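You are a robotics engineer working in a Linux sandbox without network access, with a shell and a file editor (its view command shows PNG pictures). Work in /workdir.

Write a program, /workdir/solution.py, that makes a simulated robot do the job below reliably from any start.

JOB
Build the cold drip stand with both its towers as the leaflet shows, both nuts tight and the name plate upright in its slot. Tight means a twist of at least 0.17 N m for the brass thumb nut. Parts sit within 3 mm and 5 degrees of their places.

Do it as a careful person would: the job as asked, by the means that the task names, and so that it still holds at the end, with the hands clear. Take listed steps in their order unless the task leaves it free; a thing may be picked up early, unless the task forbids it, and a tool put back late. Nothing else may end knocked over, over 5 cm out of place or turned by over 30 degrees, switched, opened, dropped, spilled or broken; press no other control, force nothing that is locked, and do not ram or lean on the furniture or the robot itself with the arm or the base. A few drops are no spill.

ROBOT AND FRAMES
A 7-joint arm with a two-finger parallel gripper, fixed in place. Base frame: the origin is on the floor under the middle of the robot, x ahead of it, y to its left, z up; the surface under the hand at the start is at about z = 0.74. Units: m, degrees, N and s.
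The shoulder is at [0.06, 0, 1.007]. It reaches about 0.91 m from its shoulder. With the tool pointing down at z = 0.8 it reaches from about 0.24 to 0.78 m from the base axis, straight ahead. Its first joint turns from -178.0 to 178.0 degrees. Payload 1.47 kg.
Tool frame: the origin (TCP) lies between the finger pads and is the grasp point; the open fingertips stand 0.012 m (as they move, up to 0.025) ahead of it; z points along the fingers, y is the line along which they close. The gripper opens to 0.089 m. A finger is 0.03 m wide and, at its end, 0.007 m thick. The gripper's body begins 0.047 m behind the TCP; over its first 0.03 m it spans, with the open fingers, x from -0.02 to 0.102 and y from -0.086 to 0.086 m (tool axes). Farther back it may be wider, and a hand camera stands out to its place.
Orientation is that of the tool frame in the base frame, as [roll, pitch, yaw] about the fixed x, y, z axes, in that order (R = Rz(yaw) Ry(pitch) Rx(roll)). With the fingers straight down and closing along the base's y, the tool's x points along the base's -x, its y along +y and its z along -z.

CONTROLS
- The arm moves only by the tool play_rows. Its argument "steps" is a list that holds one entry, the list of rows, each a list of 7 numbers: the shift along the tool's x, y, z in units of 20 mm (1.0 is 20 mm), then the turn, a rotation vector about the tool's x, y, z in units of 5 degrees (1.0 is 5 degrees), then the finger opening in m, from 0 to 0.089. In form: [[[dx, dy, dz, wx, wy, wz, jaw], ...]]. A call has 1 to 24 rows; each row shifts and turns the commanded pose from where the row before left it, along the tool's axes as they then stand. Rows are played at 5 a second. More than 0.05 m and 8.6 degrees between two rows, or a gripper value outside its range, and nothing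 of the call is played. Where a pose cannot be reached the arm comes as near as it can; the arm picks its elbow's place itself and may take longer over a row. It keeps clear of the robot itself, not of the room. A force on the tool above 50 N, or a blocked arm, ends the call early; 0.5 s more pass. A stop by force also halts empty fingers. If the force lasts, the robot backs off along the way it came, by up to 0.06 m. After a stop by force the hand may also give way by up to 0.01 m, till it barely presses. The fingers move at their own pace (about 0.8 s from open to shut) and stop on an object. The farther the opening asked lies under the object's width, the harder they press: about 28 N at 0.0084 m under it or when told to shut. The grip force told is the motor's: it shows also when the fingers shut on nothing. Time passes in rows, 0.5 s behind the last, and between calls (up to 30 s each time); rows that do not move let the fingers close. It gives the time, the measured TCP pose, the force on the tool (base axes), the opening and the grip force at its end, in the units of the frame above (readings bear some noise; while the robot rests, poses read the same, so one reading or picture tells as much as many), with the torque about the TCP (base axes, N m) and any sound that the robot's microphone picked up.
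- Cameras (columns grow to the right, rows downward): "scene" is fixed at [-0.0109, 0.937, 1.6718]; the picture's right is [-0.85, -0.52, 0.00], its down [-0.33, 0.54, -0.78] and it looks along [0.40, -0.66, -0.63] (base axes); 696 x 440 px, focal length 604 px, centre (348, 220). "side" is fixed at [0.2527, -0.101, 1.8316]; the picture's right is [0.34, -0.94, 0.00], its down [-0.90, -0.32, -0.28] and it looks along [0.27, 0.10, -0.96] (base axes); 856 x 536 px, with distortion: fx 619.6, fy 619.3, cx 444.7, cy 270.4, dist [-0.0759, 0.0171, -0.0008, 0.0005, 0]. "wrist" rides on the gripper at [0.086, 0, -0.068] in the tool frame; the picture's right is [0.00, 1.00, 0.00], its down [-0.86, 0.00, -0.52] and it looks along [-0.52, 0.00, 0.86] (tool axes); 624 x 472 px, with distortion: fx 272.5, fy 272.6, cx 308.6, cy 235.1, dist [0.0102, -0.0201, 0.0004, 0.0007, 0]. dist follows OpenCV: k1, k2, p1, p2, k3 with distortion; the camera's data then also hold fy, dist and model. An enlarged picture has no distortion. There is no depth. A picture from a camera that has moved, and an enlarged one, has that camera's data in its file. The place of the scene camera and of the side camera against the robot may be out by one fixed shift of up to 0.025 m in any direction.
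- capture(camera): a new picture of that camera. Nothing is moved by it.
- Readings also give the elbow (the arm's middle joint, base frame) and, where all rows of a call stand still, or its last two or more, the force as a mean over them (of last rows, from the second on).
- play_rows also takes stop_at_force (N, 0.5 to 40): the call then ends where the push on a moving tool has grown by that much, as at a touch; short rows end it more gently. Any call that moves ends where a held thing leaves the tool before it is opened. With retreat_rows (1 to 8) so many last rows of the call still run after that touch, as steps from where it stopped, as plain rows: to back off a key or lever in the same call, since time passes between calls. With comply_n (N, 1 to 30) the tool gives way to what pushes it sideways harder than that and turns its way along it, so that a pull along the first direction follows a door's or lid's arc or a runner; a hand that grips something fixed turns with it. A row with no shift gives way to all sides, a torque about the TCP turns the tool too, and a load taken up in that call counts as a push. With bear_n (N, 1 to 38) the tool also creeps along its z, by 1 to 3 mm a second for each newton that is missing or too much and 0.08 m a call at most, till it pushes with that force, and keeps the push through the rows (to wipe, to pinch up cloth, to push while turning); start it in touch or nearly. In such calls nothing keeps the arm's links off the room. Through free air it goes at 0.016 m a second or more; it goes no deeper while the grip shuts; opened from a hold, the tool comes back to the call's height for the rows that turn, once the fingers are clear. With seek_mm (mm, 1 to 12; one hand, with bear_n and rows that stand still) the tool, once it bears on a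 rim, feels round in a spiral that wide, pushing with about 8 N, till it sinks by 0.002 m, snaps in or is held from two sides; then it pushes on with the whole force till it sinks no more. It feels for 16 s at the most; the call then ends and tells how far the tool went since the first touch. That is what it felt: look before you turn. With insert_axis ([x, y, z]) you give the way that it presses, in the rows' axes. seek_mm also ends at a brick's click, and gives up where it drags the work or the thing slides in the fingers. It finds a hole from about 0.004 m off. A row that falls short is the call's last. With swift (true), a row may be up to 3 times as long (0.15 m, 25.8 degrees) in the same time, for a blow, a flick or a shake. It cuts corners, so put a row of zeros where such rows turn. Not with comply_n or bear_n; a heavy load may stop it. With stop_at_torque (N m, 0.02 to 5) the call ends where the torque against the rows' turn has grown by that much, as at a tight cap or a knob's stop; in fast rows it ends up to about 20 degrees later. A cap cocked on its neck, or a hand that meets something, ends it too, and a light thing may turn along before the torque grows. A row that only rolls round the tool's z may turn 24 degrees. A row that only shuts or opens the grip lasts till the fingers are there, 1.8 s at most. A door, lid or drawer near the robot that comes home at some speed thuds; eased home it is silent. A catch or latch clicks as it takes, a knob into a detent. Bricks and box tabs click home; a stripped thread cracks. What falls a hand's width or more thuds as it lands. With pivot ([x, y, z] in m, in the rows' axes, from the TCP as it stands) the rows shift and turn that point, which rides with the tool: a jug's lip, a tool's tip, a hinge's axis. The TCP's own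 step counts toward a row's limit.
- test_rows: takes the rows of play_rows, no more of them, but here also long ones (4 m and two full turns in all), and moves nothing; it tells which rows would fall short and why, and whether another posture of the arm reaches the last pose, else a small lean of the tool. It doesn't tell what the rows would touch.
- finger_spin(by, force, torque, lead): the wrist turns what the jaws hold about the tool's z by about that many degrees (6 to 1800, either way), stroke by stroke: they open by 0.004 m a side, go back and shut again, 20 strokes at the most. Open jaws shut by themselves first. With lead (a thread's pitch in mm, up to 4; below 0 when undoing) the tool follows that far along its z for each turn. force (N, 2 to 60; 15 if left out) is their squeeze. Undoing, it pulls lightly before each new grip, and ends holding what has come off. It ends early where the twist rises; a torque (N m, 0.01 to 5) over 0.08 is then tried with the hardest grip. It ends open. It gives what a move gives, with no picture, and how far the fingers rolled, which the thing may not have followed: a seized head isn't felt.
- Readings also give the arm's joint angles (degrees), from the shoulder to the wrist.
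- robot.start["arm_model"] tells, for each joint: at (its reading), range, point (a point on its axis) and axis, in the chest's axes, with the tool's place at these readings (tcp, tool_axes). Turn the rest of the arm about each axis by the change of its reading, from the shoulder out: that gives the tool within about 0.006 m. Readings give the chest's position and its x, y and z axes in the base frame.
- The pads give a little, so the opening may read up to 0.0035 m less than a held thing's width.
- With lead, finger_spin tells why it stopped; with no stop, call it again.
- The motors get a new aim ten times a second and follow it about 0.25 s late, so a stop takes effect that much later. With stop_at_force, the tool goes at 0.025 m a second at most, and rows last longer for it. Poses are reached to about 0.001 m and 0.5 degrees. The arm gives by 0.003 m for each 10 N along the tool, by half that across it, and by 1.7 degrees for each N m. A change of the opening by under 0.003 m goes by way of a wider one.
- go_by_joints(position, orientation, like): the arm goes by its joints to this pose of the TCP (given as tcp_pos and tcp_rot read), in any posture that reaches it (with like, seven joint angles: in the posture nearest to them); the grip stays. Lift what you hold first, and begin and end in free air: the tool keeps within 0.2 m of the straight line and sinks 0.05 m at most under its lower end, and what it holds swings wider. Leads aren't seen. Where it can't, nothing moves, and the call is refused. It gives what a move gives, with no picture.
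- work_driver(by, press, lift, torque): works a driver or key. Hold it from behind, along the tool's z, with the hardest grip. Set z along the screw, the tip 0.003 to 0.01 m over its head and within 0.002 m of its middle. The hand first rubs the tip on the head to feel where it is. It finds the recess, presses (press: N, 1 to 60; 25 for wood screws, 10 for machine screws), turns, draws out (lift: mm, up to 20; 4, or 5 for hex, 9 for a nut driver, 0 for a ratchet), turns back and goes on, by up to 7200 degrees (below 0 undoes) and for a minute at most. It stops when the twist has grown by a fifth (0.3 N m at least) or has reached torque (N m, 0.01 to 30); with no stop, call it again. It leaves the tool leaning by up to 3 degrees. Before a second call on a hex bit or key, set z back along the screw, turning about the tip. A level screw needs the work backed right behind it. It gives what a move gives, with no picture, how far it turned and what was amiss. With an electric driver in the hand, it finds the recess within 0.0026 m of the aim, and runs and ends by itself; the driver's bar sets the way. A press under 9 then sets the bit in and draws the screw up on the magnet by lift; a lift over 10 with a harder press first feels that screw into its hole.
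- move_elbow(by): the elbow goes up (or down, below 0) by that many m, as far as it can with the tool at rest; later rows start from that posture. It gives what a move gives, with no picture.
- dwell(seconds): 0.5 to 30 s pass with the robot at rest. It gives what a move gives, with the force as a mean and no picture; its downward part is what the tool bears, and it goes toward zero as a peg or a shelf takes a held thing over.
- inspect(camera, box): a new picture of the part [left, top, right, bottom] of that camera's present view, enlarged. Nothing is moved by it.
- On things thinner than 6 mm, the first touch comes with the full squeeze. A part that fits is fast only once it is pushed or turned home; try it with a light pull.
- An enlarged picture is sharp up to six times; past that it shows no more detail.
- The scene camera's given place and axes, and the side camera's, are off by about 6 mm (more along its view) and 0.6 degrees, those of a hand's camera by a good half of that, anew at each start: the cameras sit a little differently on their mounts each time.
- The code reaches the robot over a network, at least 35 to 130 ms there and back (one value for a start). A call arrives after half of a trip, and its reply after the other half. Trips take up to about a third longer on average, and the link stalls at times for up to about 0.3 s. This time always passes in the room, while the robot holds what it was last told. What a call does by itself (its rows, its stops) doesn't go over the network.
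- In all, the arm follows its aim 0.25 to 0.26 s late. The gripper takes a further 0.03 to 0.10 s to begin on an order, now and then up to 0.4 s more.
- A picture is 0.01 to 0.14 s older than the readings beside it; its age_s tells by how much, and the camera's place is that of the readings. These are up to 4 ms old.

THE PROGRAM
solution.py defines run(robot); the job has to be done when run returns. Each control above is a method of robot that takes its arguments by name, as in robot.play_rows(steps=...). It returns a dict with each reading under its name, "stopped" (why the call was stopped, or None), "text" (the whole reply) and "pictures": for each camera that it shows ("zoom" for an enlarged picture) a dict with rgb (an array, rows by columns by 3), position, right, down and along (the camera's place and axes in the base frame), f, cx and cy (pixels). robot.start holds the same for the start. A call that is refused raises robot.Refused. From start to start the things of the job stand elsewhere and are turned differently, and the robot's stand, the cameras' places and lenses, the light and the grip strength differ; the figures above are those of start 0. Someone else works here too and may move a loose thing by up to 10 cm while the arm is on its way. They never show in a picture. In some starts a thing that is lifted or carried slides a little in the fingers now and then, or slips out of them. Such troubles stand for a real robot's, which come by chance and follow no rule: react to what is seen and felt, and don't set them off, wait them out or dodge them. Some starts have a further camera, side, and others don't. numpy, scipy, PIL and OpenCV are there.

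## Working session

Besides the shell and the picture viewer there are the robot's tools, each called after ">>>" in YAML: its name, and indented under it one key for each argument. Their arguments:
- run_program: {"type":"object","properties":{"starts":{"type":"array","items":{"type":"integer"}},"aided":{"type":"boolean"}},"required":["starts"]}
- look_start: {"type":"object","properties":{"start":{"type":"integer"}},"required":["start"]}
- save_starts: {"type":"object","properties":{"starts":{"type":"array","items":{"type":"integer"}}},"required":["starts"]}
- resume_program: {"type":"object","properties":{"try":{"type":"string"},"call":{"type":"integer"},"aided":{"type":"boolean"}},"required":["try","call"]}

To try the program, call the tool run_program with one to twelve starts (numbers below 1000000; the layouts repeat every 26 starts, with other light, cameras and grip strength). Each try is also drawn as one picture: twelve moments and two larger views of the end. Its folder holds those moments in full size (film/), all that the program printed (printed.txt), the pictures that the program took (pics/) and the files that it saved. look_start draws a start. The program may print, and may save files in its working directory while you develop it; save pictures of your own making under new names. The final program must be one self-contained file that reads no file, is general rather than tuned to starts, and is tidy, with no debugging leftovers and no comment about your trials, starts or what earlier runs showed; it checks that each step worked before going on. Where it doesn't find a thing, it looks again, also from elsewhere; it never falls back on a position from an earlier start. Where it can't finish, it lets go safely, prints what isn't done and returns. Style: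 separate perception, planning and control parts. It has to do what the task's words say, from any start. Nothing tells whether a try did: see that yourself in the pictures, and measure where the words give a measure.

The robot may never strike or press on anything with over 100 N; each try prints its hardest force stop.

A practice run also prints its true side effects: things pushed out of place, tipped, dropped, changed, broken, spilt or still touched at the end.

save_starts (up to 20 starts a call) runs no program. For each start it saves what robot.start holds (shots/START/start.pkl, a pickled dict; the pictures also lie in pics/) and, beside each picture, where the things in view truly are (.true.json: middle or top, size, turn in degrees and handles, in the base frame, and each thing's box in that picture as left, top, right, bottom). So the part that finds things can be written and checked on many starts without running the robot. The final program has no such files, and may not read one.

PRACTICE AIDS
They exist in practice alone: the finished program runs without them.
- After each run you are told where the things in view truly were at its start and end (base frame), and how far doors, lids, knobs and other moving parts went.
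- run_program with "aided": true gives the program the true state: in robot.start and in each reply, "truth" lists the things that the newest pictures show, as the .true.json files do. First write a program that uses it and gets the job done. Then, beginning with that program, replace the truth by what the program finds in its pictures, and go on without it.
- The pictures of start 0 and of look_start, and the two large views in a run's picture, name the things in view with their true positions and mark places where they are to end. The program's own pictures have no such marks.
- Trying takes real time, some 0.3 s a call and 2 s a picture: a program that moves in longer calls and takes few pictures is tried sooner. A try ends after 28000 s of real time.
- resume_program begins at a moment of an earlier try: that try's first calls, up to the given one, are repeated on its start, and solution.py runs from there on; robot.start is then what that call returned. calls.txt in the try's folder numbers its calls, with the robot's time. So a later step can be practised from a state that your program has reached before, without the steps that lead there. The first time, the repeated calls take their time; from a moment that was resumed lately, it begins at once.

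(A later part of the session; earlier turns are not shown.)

```bash
cd /workdir && cat build.py dev/hooks.py dev/lib.py dev/tab.py dev/ed.py dev/callno.py dev/x6.py
```

```text
"""build.py | build.py dev [state=FILE] [extra=FILE] [spin=1]"""
import sys,glob,re
text=''.join(open(f).read() for f in sorted(glob.glob('/workdir/src/[a-e]_*.py')))
opt=dict(a.split('=') for a in sys.argv[2:])
if len(sys.argv)>1 and sys.argv[1]=='dev':
    text+=open('/workdir/dev/hooks.py').read()
    if 'state' in opt:
        text+='DEV_STATE = %r\nDEV_RESUME = %r\n'%(open(opt['state'],'rb').read(),'mishap' if 'state_m' in opt['state'] else 'step')
    if 'spin' in opt: text+='DEV_SKIP = False\n'
    if 'extra' in opt: text+=open(opt['extra']).read()
else:
    text=''.join(l for l in text.splitlines(True) if not l.rstrip().endswith('# DEV'))
compile(text,'solution.py','exec')
open('/workdir/solution.py','w').write(text)

import pickle, time, sys
np.set_printoptions(suppress=True, precision=2, linewidth=200)
DEV_CALLS, DEV_STATE, DEV_SKIP = [0], None, True
def dev_shot(arm, picture):
    DEV_CALLS[0] += 1
    d = dict({k: v for k, v in picture.items() if k != 'rgb'}, tool=arm.pose, width=arm.opening, t=arm.reply['t'], mount=arm.mount.error.copy(),
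             tag=sys._getframe(2).f_code.co_name, kind=arm.hand.kind and arm.hand.kind.name, hold=arm.hand.hold, truth=arm.reply.get('truth'),
             png=cv2.imencode('.png', picture['rgb'][..., ::-1])[1])
    with open('shots.pk', 'ab') as f: pickle.dump(d, f)
    print('   shot', DEV_CALLS[0] - 1)
def dev_move(arm, batch, options):
    r = arm.reply
    print('   %-11s t%.0f n%d' % (sys._getframe(2).f_code.co_name, r['t'], len(batch)), (arm.pose[:3, 3] * 1000).round(1), 'err', ((arm.pose[:3, 3] - batch[-1][:3, 3]) * 1000).round(1),
          'F', r['ft_force'], 'w %.1f/%.0f' % (r['gripper_width'] * 1000, r['grip_force']), 'J3 %.0f J7 %.0f' % (r['joint angles'][2], r['joint angles'][6]), (r['stopped'] or '')[:70], r.get('sound') or '')
def dev_save(job, name):
    s = job.scene
    pickle.dump(dict(table=s.table, size=s.table_size, stand=s.stand, leaflet=s.leaflet, loose=[(p.kind.name, p.pose) for p in s.loose], built=[(k.name, q) for k, q in s.built], off=job.off_centre,
                     mount=job.arm.mount.error, aim=job.arm.aim.pose, jaw=job.arm.jaw, t=job.arm.reply['t'], tool=job.arm.pose, hand=(job.arm.hand.opening, job.arm.hand.kind and job.arm.hand.kind.name, job.arm.hand.hold)),
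                open('state_%s.pkl' % name, 'wb'))
DEV_MISHAPS = []
def dev_mishap(job, step, mishap):
    DEV_MISHAPS.append(step); dev_save(job, 'm%d' % len(DEV_MISHAPS))
    print('!! mishap m%d t %.1f' % (len(DEV_MISHAPS), job.arm.reply['t']))
    if DEV_SKIP and str(mishap).startswith('no '):
        print('SKIPPED', step[0].name); job.scene.built.append(step)
def _wrap():
    install, stock, clear, init = Job.install, Job.take_stock, Job.clear_the_way, Job.__init__
    def _install(job, kind, seat):
        n = len(job.scene.built)
        print('== step', n, kind.name, 't', job.arm.reply['t'], 'cpu %.0f' % time.process_time()); dev_save(job, n)
        install(job, kind, seat)
    def _init(job, robot):
        if DEV_STATE is None: return init(job, robot)
        d = pickle.loads(DEV_STATE); K = {k.name: k for k in LEAFLET_ORDER}; K[None] = None
        job.arm = Arm(robot); job.off_centre = d.get('off', {})
        job.scene = Scene(d['table'], d['size'], d['stand'], d['leaflet'], [Part(K[n], p) for n, p in d['loose']], [(K[n], q) for n, q in d['built']])
        o, k, h = d.get('hand', (d['jaw'], None, None))
        job.arm.mount.error = d['mount']; job.arm.aim = Aim(d['aim']); job.arm.jaw = d['jaw']; job.arm.hand = Hand(o, K[k], h)
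        job.skip = DEV_RESUME
    def _stock(job):
        if getattr(job, 'skip', None) == 'step': return
        if getattr(job, 'skip', None) == 'mishap': job.skip = None; job.empty_hand()
        stock(job)
    def _clear(job):
        if getattr(job, 'skip', None) == 'step': job.skip = None; return
        clear(job)
    Job.install, Job.take_stock, Job.clear_the_way, Job.__init__ = _install, _stock, _clear, _init
_wrap()
import glob,pickle,json,time,sys
exec(''.join(open(f).read() for f in sorted(glob.glob('/workdir/src/[a-e]_*.py'))))
np.set_printoptions(suppress=True,precision=2,linewidth=190)
def mkview(s,mount):
    r=s['tcp_rot']; return View(s,frame(s['tcp_pos'],r[2],r[1],r[0]),s.get('width',.089),mount)
NAMES=dict(carafe=CARAFE,column=COLUMN,glass=GLASS,basket=BASKET,disc=DISC,valve=VALVE,tank=TANK,lid=LID)
def truth(st): return [(NAMES[t['name'].split()[-1]],frame((*t['centre'][:2],.74))) for t in json.load(open(f'/workdir/shots/{st%26}/pics/000_side.true.json'))['things']]
def start(st): return pickle.load(open(f'/workdir/shots/{st}/start.pkl','rb'))
def draw(view,rgb,items,scale=1):
    im=cv2.resize(rgb,None,fx=scale,fy=scale,interpolation=cv2.INTER_CUBIC) if scale!=1 else rgb.copy()
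    for edges,pose,col in items:
        _,px,_,sh=view.trace(edges,pose)
        for u in px[sh]: cv2.circle(im,tuple(np.int32(((u+.5)*scale-.5)*16)),14,col,-1,cv2.LINE_AA,4)
    return im
def sheet(ims,cols,name='a',w=None):
    w=w or ims[0].shape[1]; h=int(w*ims[0].shape[0]/ims[0].shape[1]); ims=[cv2.resize(i,(w,h),interpolation=cv2.INTER_AREA) for i in ims]
    ims+=[ims[0]*0]*(-len(ims)%cols)
    cv2.imwrite(f'/workdir/pics/{name}.png',np.vstack([np.hstack(ims[i:i+cols]) for i in range(0,len(ims),cols)])[...,::-1])
def shots(run):
    out=[]
    with open(f'/workdir/runs/{run}/shots.pk','rb') as f:
        while True:
            try: s=pickle.load(f)
            except EOFError: break
            s['rgb']=cv2.imdecode(s['png'],1)[...,::-1].copy(); out.append(s)
    return out
def vw(s,mount=None): return View(s,s['tool'],s['width'],mount or Mount(s['mount']))
KINDS={k.name:k for k in LEAFLET_ORDER}
def state(run,n):
    d=pickle.load(open(f'/workdir/runs/{run}/state_{n}.pkl','rb'))
    return Scene(d['table'], d['size'], d['stand'], d['leaflet'], [Part(KINDS[n], p) for n, p in d['loose']], [(KINDS[n], q) for n, q in d['built']])
FIX={'015_start1':[-1.87,2.7,1.48,-3.08,5.49,7.14,-2.02],'015_start3':[1.07,1.39,1.97,3.04,0.05,-0.7,-0.12],'015_start4':[1.42,0.1,-1.58,0.27,0.17,0.18,-1.03],'015_start5':[0.89,3.27,4.95,-0.06,-0.55,-1.06,-0.06],'015_start6':[-0.9,0.97,4.65,4.71,1.01,1.79,0.53],'015_start7':[2.83,-2.68,-4.19,-1.37,0.22,2.98,0.45]}
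import io,contextlib
def quiet(f,*a,**k):
    b=io.StringIO()
    with contextlib.redirect_stdout(b): r=f(*a,**k)
    return r,b.getvalue().strip()
import sys,re
V=lambda s:','.join(s.split())
for run in sys.argv[1:]:
    print('####',run); line=''
    for l in open(f'/workdir/runs/{run}/printed.txt'):
        l=l.rstrip(); s=l.strip()
        if l.startswith('== step'):
            print(line); p=l.split(); line='%2s %-7s'%(p[2],l.split(' t ')[0].split()[-1])
        elif s.startswith('hold'):
            m=re.search(r'hold (\S+) \[(.*?)\] pitch (\S+)',l); v=np=[float(x) for x in m[2].split()]
            line+=' H%s'%m[1][1:]+('[%g,%g]'%(v[0],v[2]) if v[0] or v[2] else '')+('p'+m[3] if float(m[3]) else '')
        elif s.startswith('short'): line+=' s'+l.split()[1]
        elif s.startswith('seek'): line+=' SEEK'
        elif s.startswith('disc'): line+=' d'+l.split()[1]
        elif s.startswith('twists'): line+=' T'+s[7:].replace(' ','')[-16:]
        elif s.startswith('standcheck'):
            m=re.search(r'\[(.*?)\] yaw (\S+) score (\S+) (\S+)',l); line+=' S[%s]%s'%(V(m[1]),m[4][1:])
        elif s.startswith('seat'):
            m=re.search(r'\[(.*?)\] free \[(.*?)\] tilt (\S+) scores (\S+) (\S+)',l)
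            line+=' => [%s] t%s %s'%(V(m[1]),m[3],m[4][1:])
        elif 'Looking' in l: line+=' !!'+l[15:]
        elif s.startswith('move'): line+=' (move)'
        elif s.startswith('locate'): line+=' L%s'%l.split('score ')[1].split()[0][1:]
        elif l.startswith('stock'): line+=' '+l[:14]
        elif l.startswith('stand'): line+=' '+V(l[5:l.index(']')+9])
    print(line)
class Ed:
    def __init__(s,f): s.f='/workdir/src/'+f; s.s=open(s.f).read()
    def rep(s,a,b):
        assert s.s.count(a)==1,(s.s.count(a),a)
        s.s=s.s.replace(a,b); open(s.f,'w').write(s.s)
    def between(s,a,b,new):
        i=s.s.index(a); j=s.s.index(b,i+1) if b else len(s.s)
        s.s=s.s[:i]+new+s.s[j:]; open(s.f,'w').write(s.s)
import sys,pickle
run=sys.argv[1]
for n in sys.argv[2:]:
    t=pickle.load(open(f'/workdir/runs/{run}/state_{n}.pkl','rb'))['t']
    print(n,t,[l.strip() for l in open(f'/workdir/runs/{run}/calls.txt') if l[0].isdigit() and abs(float(l.split()[1])-t)<.35])

def run(robot):
    arm = Arm(robot); log = []
    rng = np.random.default_rng(1)
    for g in (Polar(.47, 10, 80).at(1.12), Polar(.57, -20, -80).at(1.08)):
        arm.travel(route(None, arm.aim.pose, g, arm.hand, 1.0)); arm.straighten_elbow(); arm.play([g] * 3)
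        cmd = np.zeros(3)
        def go(tag, d, rows=1, still=0, **o):
            nonlocal cmd
            r = robot.play_rows(steps=[[[d[0] / 20 / rows, d[1] / 20 / rows, d[2] / 20 / rows, 0, 0, 0, .089]] * rows + [[0] * 6 + [.089]] * still], **o)
            arm.read(r); cmd = cmd + d
            log.append((tag, cmd.copy(), (np.linalg.inv(g) @ arm.pose)[:3, 3] * 1000, turn_between(g, arm.pose), r['joint angles'], r['t']))
        for tag, o in (('A', dict(stop_at_force=5)), ('B', dict(stop_at_force=5, comply_n=20)), ('C', dict(comply_n=20))):
            for rep in range(3):
                for i in range(10): go(tag, (0, 0, 4), **o)
                go('up', (0, 0, -40), 3)
        for tag, o in (('D', dict(stop_at_force=5)), ('E', dict(stop_at_force=5, comply_n=20))):
            for rep in range(2):
                for i in range(12): go(tag, np.r_[rng.normal(0, .6, 2) - cmd[:2], 3], **o)
                go('up', (0, 0, -36), 3)
        arm.aim = Aim(arm.pose)
    pickle.dump(log, open('log.pkl', 'wb')); print('\n' * 1000)
```

View /workdir/start0/pics/000_side.png

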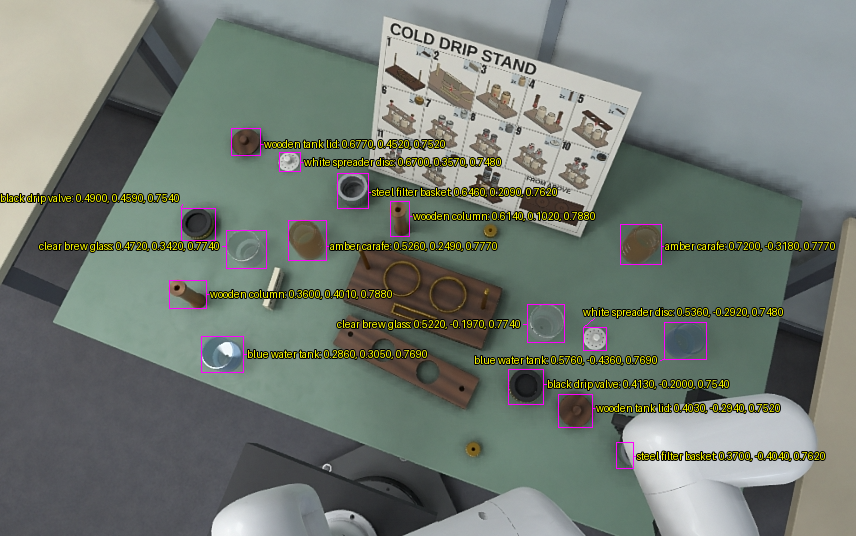

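```bash
cd /workdir && python3 dev/tab.py 017_start5 017_start12 | cut -c1-200; ls pics | head -50; cat dev/p13.py
```

```text
#### 017_start5
 [528.09,344.11],-44.936 stock 20 of 20 (move) L.80
 0 plate   (move) L.91 L.99 H.87 s6.9 SEEK s-0.2 S[-0.5,0.1].96 => [0.6,0.5] t0.0 .98
 1 carafe  L.79 H.62[0.3,0] s0.3 S[-0.4,0.2].95 => [0.2,0.1] t0.3 .78
 2 carafe  (move) L.78 L.76 H.59[0.3,3.2] s0.1 S[-1.1,-0.4].66 => [0.5,-0.4] t0.4 .71
 3 column  L.93 H.80[-0.3,0] s-0.6 H.75[-0.3,0] s-0.8 S[-4.9,0.1].73 => [0.6,-0.6] t0.2 .57
 4 column  L.90 H.80[-0.3,-0.4] s0.4 S[0.1,-0.2].49 => [0.8,-0.3] t0.1 .64
 5 shelf   L.95 H.81[-0.3,4.2] s-0.6 S[-1.8,0.3].24 => [-0.1,-0.5] t0.2 .87
 6 nut     L.93 H.81 s-0.0 T8,0.27,0.2,0.22] S[-0.2,2.].81 => [-0.4,0.3] t0.2 .94
 7 nut     L.85 H.89[0,0.4] s-0.4 T,0.21,0.28,0.27] S[0.6,1.3].79 => [-0.2,0.2] t0.1 .90
 8 glass   L.70 H.75[-0.3,0.4] s18.6 SEEK s-0.5 S[-0.1,-0.3].20 => [-0.6,-0.5] t0.2 .81
 9 glass   (move) L.67 L.72 H.69[0.3,0] s-0.3 S[-0.3,-0.3].27 => [-0.6,0.3] t0.2 .75
10 basket  L.95 H.88 s-0.2 S[-0.7,-0.2].18 => [-0.7,-0.2] t0.2 .96
11 basket  L.93 H.84[0.6,-0] s-0.2 S[-0.4,-0.4].25 => [-1.2,-0.1] t0.3 .95
12 disc    L.80 H.58[-0.3,0] s-0.0 d-0.6 S[-0.5,-0.3].14 => [-1.1,-1.9] t0.6 .59
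13 disc    L.85 H.56[-0.9,0] s-0.2 d-0.6 S[-0.3,-0.6].27 => [-1.1,1.] t0.5 .51
14 valve   L.90 H.86 s0.6 S[-2.,-0.6].19 => [-0.8,-0.7] t0.2 .89
15 valve   (move) L.90 L.91 H.81[0.3,0] s0.5 S[1.9,-0.8].19 => [-1.3,0.1] t0.4 .87
16 tank    L.74 H.62[0,1.2] s-0.3 S[-0.1,-0.5].31 => [-0.5,-1.3] t0.1 .82
17 tank    L.75 H.62 s-0.2 S[2.5,-0.6].22 => [-1.1,0.7] t0.0 .77
18 lid     L.93 H.90[0.3,0] s-0.4 S[-0.9,-0.5].24 => [-0.6,-1.1] t0.2 .90
19 lid     (move) L.90 L.91 H.82 s-0.1 S[2.3,-0.7].30 => [-2.,0.] t0.1 .88
#### 017_start12
 [351.49,450.55],-44.970 stock 20 of 20 (move) L.86 (move) L.82
 0 plate   L.99 H.88 s0.0 S[0.1,-0.2].95 => [-0.6,-1.] t0.3 .99
 1 carafe  L.71 H.55[0,-0.4] s0.3 S[-0.1,0.2].95 => [-0.,-0.3] t0.3 .75
 2 carafe  L.70 H.47[0,-0.4] s0.4 S[-1.2,-0.3].63 => [0.2,0.] t0.1 .68
 3 column  L.96 H.66[0,-0.4] s-0.1 S[-6.,0.1].77 => [0.3,-0.7] t0.2 .59
 4 column  L.93 H.72[-0.3,0] s-0.4 H.65[-0.3,-0.4] s-0.0 H.54[-0.6,0.4] s-0.5 !!the column doesn't go into its place. [351.41,450.6,],-44.955 stock 16 of 16
 4 column  L.89 H.68[-0.3,0] s-0.1 S[-0.2,-0.1].66 => [0.6,-0.5] t0.3 .60
 5 shelf   L.95 H.80[0,-0.1] s-0.1 S[-1.4,0.2].26 => [-0.1,0.1] t0.1 .83
 6 nut     L.93 H.83[0.3,0] s-0.2 T.1,0.16,0.1,0.1] T7,0.16,0.16,0.1] T,0.11,0.15,0.19] S[0.1,2.1].90 => [-0.1,0.1] t0.3 .92
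 7 nut     L.90 H.85[-0.3,0] s6.5 SEEK s-0.6 T6,0.22,0.2,0.24] S[1.9,1.8].80 => [-0.2,-0.3] t0.3 .94
 8 glass   L.74 H.71[-0.3,0] s-0.2 S[-0.3,0.3].46 => [0.2,0.7] t0.3 .87
 9 glass   L.69 H.63[0,-0.4] s0.0 S[0.5,-0.].18 => [-0.1,-0.9] t0.2 .87
10 basket  L.87 H.74[0.3,-0] s-0.1 S[-0.5,0.4].27 => [-0.4,0.5] t0.2 .85
11 basket  L.93 H.74 s-0.1 S[-0.4,-0.1].20 => [0.2,-1.3] t0.1 .86
12 disc    L.89 H.59 s0.2 d-0.8 S[-0.4,0.2].42 => [1.1,0.] t1.1 .51
13 disc    L.83 H.63 s0.0 d-0.8 S[-0.4,-0.1].20 => [1.2,-2.6] t0.5 .53
14 valve   L.91 H.81[-0.6,0] s0.3 S[-0.6,4.8].40 => [-0.1,0.5] t0.2 .92
15 valve   L.94 H.87[0.3,0] s0.3 S[-0.1,-0.].16 => [1.2,-1.8] t0.2 .93
16 tank    L.80 H.67[-0.3,-0.4] s0.2 S[-3.6,0.4].50 => [-0.8,0.1] t0.2 .76
17 tank    (move) L.77 L.78 H.56[0.3,-0.4] s0.5 S[2.9,-0.6].42 => [0.7,-1.5] t0.1 .75
18 lid     L.88 H.82[0,-0.4] s0.4 S[0.2,-0.7].21 => [-1.2,0.3] t0.2 .91
19 lid     L.90 H.83 s-0.6 S[3.1,3.4].41 => [0.8,-0.4] t0.2 .85
a.png
b.png
c.png
m_scene_0.png
m_scene_1.png
m_scene_2.png
m_side_0.png
m_side_1.png
m_side_2.png
exec(open('/workdir/dev/lib.py').read())
run='017_start15'; S=shots(run); sc=state(run,0); m=Mount(S[12]['mount']); V=[vw(s,m) for s in S[:8]]
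for v in V: v.hide_leaflet(sc.leaflet)
P=frame((.025,.549,.74)); print(np.linalg.inv(sc.table)@P[:,3],sc.table_size)
print(rated(V,CARAFE,P)[0],colour_misfit(V,CARAFE,P),[colour_of(V,c[0],P) for c in CARAFE.colours])
tm=TableMap(V,sc.table,sc.table_size); print([ (p[:2,3].round(3)) for p in tm.candidates(CARAFE,24) if apart(p,P)<.05])
sheet([draw(V[i],S[i]['rgb'],[(CARAFE.outline,P,(255,0,0))]) for i in (0,1,7,6)],2,w=600)
```

```bash
cd /workdir && grep -h -E "spin|twists" runs/017_start12/printed.txt runs/017_start11/printed.txt runs/017_start14/printed.txt runs/017_start8/printed.txt | cut -c1-330; grep -h "set_jaw" runs/017_start*/printed.txt | grep "w 2[34]" | awk '{print $(NF-4)}' | sort | uniq -c; grep -n -i spin runs/017_start12/calls.txt | head
```

```text
    spin 1130.0 [0.2752, 0.5265, 0.9047] [179.7, 0.1, -95.2] None 531.2
    spin 1080.0 [0.2745, 0.5276, 0.9021] [180.0, 0.8, -95.5] None 599.7
    spin 534.0 [0.2743, 0.5271, 0.9006] [179.8, -0.1, 145.1] None 670.0
    spin 2.0 [0.2741, 0.5274, 0.9006] [179.9, -0.1, 139.1] the twist at the wrist rose to the torque asked for 681.4
    twists [0.09, 0.1, 0.03, 0.04, 0.03, 0.01, -0.03, -0.04, 0.08, 0.1, 0.14, 0.18, 0.22, 0.16, 0.15, 0.19, 0.16, 0.03, 0.12, 0.13, 0.13, 0.11, 0.03, 0.04, 0.05, 0.06, -0.03, -0.06, 0.05, 0.1, 0.11, 0.15, 0.08, 0.11, 0.18, 0.15, 0.1, 0.16, 0.1, 0.1]
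    twists [0.09, 0.06, 0.04, 0.08, 0.05, 0.08, 0.02, 0.0, -0.03, 0.09, 0.07, 0.16, 0.11, 0.14, 0.21, 0.15, 0.19, 0.11, 0.16, 0.08, 0.04, 0.08, 0.07, 0.01, 0.03, 0.03, 0.06, 0.04, -0.09, 0.03, 0.1, 0.13, 0.16, 0.19, 0.19, 0.15, 0.17, 0.16, 0.16, 0.1]
    twists [0.1, 0.09, 0.11, 0.07, 0.07, 0.03, 0.03, 0.06, -0.02, 0.0, 0.06, 0.07, 0.12, 0.15, 0.24, 0.21, 0.15, 0.15, 0.17, 0.16, 0.17, 0.13, 0.07, 0.13, 0.08, 0.03, 0.06, 0.02, -0.02, -0.04, 0.04, 0.08, 0.1, 0.15, 0.17, 0.14, 0.19, 0.11, 0.15, 0.19]
    spin 1140.0 [0.4273, 0.3738, 0.9031] [-179.5, 0.2, -105.8] None 895.8
    spin 900.0 [0.4275, 0.3739, 0.8999] [-179.6, -0.2, -105.7] None 955.0
    spin 281.0 [0.4281, 0.3735, 0.8993] [-179.7, 0.5, 160.5] the twist at the wrist rose to the torque asked for 1002.3
    twists [0.06, 0.12, 0.11, 0.14, 0.2, 0.15, 0.06, 0.13, 0.12, 0.09, 0.12, 0.15, 0.11, 0.08, 0.08, 0.06, 0.06, 0.05, -0.01, -0.02, 0.03, 0.05, 0.12, 0.16, 0.22, 0.2, 0.24]
    spin 1120.0 [0.5162, 0.1781, 0.9028] [-179.1, 0.8, -129.6] None 466.3
    spin 1031.0 [0.5166, 0.1783, 0.8976] [-179.8, -1.2, -50.4] the twist at the wrist rose to the torque asked for 541.5
    twists [0.12, 0.05, 0.06, -0.02, 0.07, 0.17, 0.1, 0.24, 0.27, 0.29]
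    spin 970.0 [0.517, -0.0374, 0.904] [-179.3, 0.1, -160.4] None 632.8
    spin 900.0 [0.5172, -0.0376, 0.9007] [-179.6, -0.4, -160.7] None 692.1
    spin 301.0 [0.5169, -0.0375, 0.8999] [180.0, -0.9, -63.2] the twist at the wrist rose to the torque asked for 725.6
    twists [0.29, 0.21, 0.21]
    spin 1110.0 [0.4665, 0.2278, 0.9029] [-179.9, -0.2, -120.5] None 381.8
    spin 1053.0 [0.4667, 0.228, 0.9002] [179.4, 0.2, -75.4] the twist at the wrist rose to the torque asked for 459.2
    twists [0.09, 0.16, 0.08, 0.05, -0.03, 0.09, 0.15, 0.2, 0.19, 0.27]
    spin 1140.0 [0.4669, 0.0122, 0.904] [-179.4, 0.5, -150.9] None 559.0
    spin 1031.0 [0.467, 0.0118, 0.9006] [-179.7, -0.8, -64.3] the twist at the wrist rose to the torque asked for 634.3
    twists [0.08, 0.12, 0.15, 0.18, 0.24, 0.2, 0.28]
    spin 1130.0 [0.3456, 0.4558, 0.9037] [179.6, 0.5, -95.6] None 502.5
    spin 1031.0 [0.3451, 0.4557, 0.9011] [-179.8, 0.5, -11.1] the twist at the wrist rose to the torque asked for 585.4
    twists [0.05, -0.01, 0.07, 0.11, 0.13, 0.16, 0.2, 0.18, 0.25, 0.23]
    spin 1160.0 [0.4985, 0.303, 0.904] [-179.9, -0.3, -126.0] None 688.2
    spin 1006.0 [0.4985, 0.3031, 0.9018] [179.6, 0.2, -6.4] the twist at the wrist rose to the torque asked for 764.2
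    twists [0.05, 0.05, -0.02, 0.07, 0.16, 0.12, 0.18, 0.2, 0.26, 0.22]
      1 23.1/23
      1 23.2/23
      1 23.4/20
      1 23.4/26
      2 23.4/28
      1 23.5/21
      1 23.5/22
      1 23.6/23
      1 23.6/28
      1 23.7/21
      1 23.7/22
      3 23.7/23
      1 23.7/28
      1 23.8/21
      1 23.8/28
      1 23.9/21
      2 23.9/22
      1 23.9/23
      1 23.9/26
      1 24.0/20
      1 24.0/23
      2 24.0/28
      1 24.1/21
      2 24.1/28
      1 24.4/0
      1 24.5/0
      1 24.6/0
      2 24.7/0
      4 24.8/0
      1 24.9/0
216:216 531.2 s finger_spin
217:217 599.7 s finger_spin
218:218 670.0 s finger_spin
219:219 681.4 s finger_spin
371:371 895.8 s finger_spin
372:372 955.0 s finger_spin
373:373 1002.3 s finger_spin
```

```bash
cd /workdir && ls runs/017_start12 runs/017_start12/film; for s in 5 8 9 10 11 12 14 15; do echo $s $(grep set_jaw runs/017_start$s/printed.txt | grep -o "w 5[3-8][.0-9]*/[0-9]*" | head -3) $(tail -n 1003 runs/017_start$s/printed.txt | head -3 | cut -c1-60); done
```

```text
runs/017_start12:
calls.txt
film
film.png
pics
printed.txt
shots.pk
solution.py
state_0.pkl
state_1.pkl
state_10.pkl
state_11.pkl
state_12.pkl
state_13.pkl
state_14.pkl
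state_15.pkl
state_16.pkl
state_17.pkl
state_18.pkl
state_19.pkl
state_2.pkl
state_3.pkl
state_4.pkl
state_5.pkl
state_6.pkl
state_7.pkl
state_8.pkl
state_9.pkl
state_m1.pkl

runs/017_start12/film:
00_0s.png
01_27s.png
02_96s.png
03_157s.png
04_200s.png
05_249s.png
06_310s.png
07_412s.png
08_600s.png
09_896s.png
10_1118s.png
11_1352s.png
5 w 55.8/22 w 56.0/22 w 54.9/22 travel t1034 n12 [ 327.4 192.5 1118.7] err [ 0.3 -1 The stand is built.
8 w 55.2/23 w 55.7/22 w 57.9/23 travel t1126 n14 [ 284.2 242.3 1120.1] err [-0.2 0 The stand is built.
9 w 55.5/28 w 55.6/28 w 55.1/28 travel t1156 n18 [ 307. -216.9 1121.6] err [-2. -0 Not done: spreader disc, spreader disc, drip valve, drip val
10 w 56.0/26 w 55.3/26 w 58.1/26 travel t1036 n18 [ 375.4 98. 1122.7] err [-0. 1 Not done: thumb nut, brew glass, brew glass, filter basket,
11 w 55.4/23 w 55.5/23 w 58.1/23 travel t1118 n13 [ 387.5 36.4 1119.1] err [-0.4 -0 The stand is built.
12 w 55.6/21 w 54.7/21 w 57.8/21 travel t1352 n14 [ 238.7 276.8 1119. ] err [ 1. -1 The stand is built.
14 w 55.5/28 w 55.7/28 w 58.0/28 travel t944 n12 [ 386.5 52.1 1117.9] err [ 0.8 -0. The stand is built.
15 w 55.7/28 w 55.3/28 travel t556 n13 [ 340.5 173.6 1119.5] err [-0. -0. Not done: carafe, column, column, shelf, thumb nut, thumb nu
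```

```bash
cd /workdir && grep -h -c "" runs/01[357]*/printed.txt | head -0; for f in runs/01[3457]*/printed.txt; do echo $f $(grep -E "Looking again|slipped|Stopped|isn't" $f | cut -c1-70 | tr '\n' '|'); done; cat dev/p11.py
```

```text
runs/013_start0/printed.txt Looking again: the thumb nut isn't where it was.|Looking again: the spreader disc doesn't go into its place.|Stopped: the spreader disc doesn't go into its place.|
runs/013_start1/printed.txt Looking again: the tank lid isn't where it was.|Looking again: the column doesn't go into its place.|Stopped: the column doesn't go into its place.|
runs/013_start2/printed.txt Looking again: the shelf slipped out of the fingers.|Stopped: the arm didn't get where it was going (None).|
runs/014_start13/printed.txt
runs/014_start2/printed.txt
runs/015_start1/printed.txt Looking again: the carafe slipped out of the fingers.|Looking again: the filter basket slipped out of the fingers.|
runs/015_start3/printed.txt
runs/015_start4/printed.txt Looking again: the thumb nut doesn't go into its place.|
runs/015_start5/printed.txt Looking again: the carafe isn't where it was.|Looking again: the brew glass doesn't go into its place.|
runs/015_start6/printed.txt Looking again: the tank lid isn't where it was.|
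runs/015_start7/printed.txt
runs/017_start10/printed.txt Looking again: the fingers met something beside the thumb nut.|Looking again: the fingers met something beside the thumb nut.|Looking again: the fingers met something beside the thumb nut.|Looking again: the fingers met something beside the thumb nut.|Looking again: the fingers met something beside the thumb nut.|Stopped: the fingers met something beside the thumb nut.|
runs/017_start11/printed.txt Looking again: the column doesn't go into its place.|Looking again: the drip valve slipped out of the fingers.|
runs/017_start12/printed.txt Looking again: the column doesn't go into its place.|
runs/017_start14/printed.txt
runs/017_start15/printed.txt Looking again: no carafe was found.|Looking again: no carafe was found.|Looking again: no carafe was found.|Looking again: no carafe was found.|Looking again: no carafe was found.|Stopped: no carafe was found.|
runs/017_start5/printed.txt
runs/017_start8/printed.txt Looking again: the column doesn't go into its place.|
runs/017_start9/printed.txt Looking again: the spreader disc doesn't lie flat.|Looking again: the spreader disc isn't where it was.|Looking again: the spreader disc isn't where it was.|Looking again: the spreader disc isn't where it was.|Looking again: the spreader disc isn't where it was.|Stopped: the spreader disc isn't where it was.|
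exec(open('/workdir/dev/lib.py').read())
rng=np.random.default_rng(0)
for run in ['015_start1','015_start3','015_start5','015_start7']:
    sc=state(run,0); t0=time.time()
    shut=[p for p in sc.loose if will_be_shut_in(sc,p)]
    print(run,'shut in',[(p.kind.name,(np.linalg.inv(sc.stand)@p.pose)[:2,3].round(2)) for p in shut],'t %.1f'%(time.time()-t0))
    for p in shut:
        m=plan_move(sc,p); p.pose=standing(m.release@m.grasp.hold)
    cur=Polar(.5,0).at(1.1)
    for k,seat in sc.left_to_do():
        t0=time.time(); p=[p for p in sc.loose if p.kind is k][0]
        g=best_grasp(sc,p,building_grasps(p))
        if g is None:
            m=plan_access(sc,p)
            print('  ',k.name,'r %.2f'%polar(p.pose)[0],m and (np.array(polar(m.grasp.tool(m.part))),np.array(polar(m.release))),'t %.1f'%(time.time()-t0))
            m.part.pose=standing(m.release@m.grasp.hold); g=best_grasp(sc,p,building_grasps(p))
        legs=route(Room(sc),cur,g.lookout(p),Hand(g.opening),travel_floor(sc,Hand(.089)))
        sc.loose.remove(p); hand=g.taken(p,g.tool(p)); cur=raised(placement(sc,sc.seat_pose(k,seat),hand,0),k.entry-k.seat+HOVER)
        legs2=route(Room(sc),g.lookout(p),cur,hand,travel_floor(sc,hand)); assert legs and legs2
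        if run=='015_start1': print('    ',k.name,np.array(polar(cur)),'yaw rel %.1f'%wrapped(yaw_of(cur)-yaw_of(sc.stand)),'top z %.3f'%max(q[2,3] for q in legs2[1]),'t %.1f'%(time.time()-t0))
        sc.built.append((k,seat))
```

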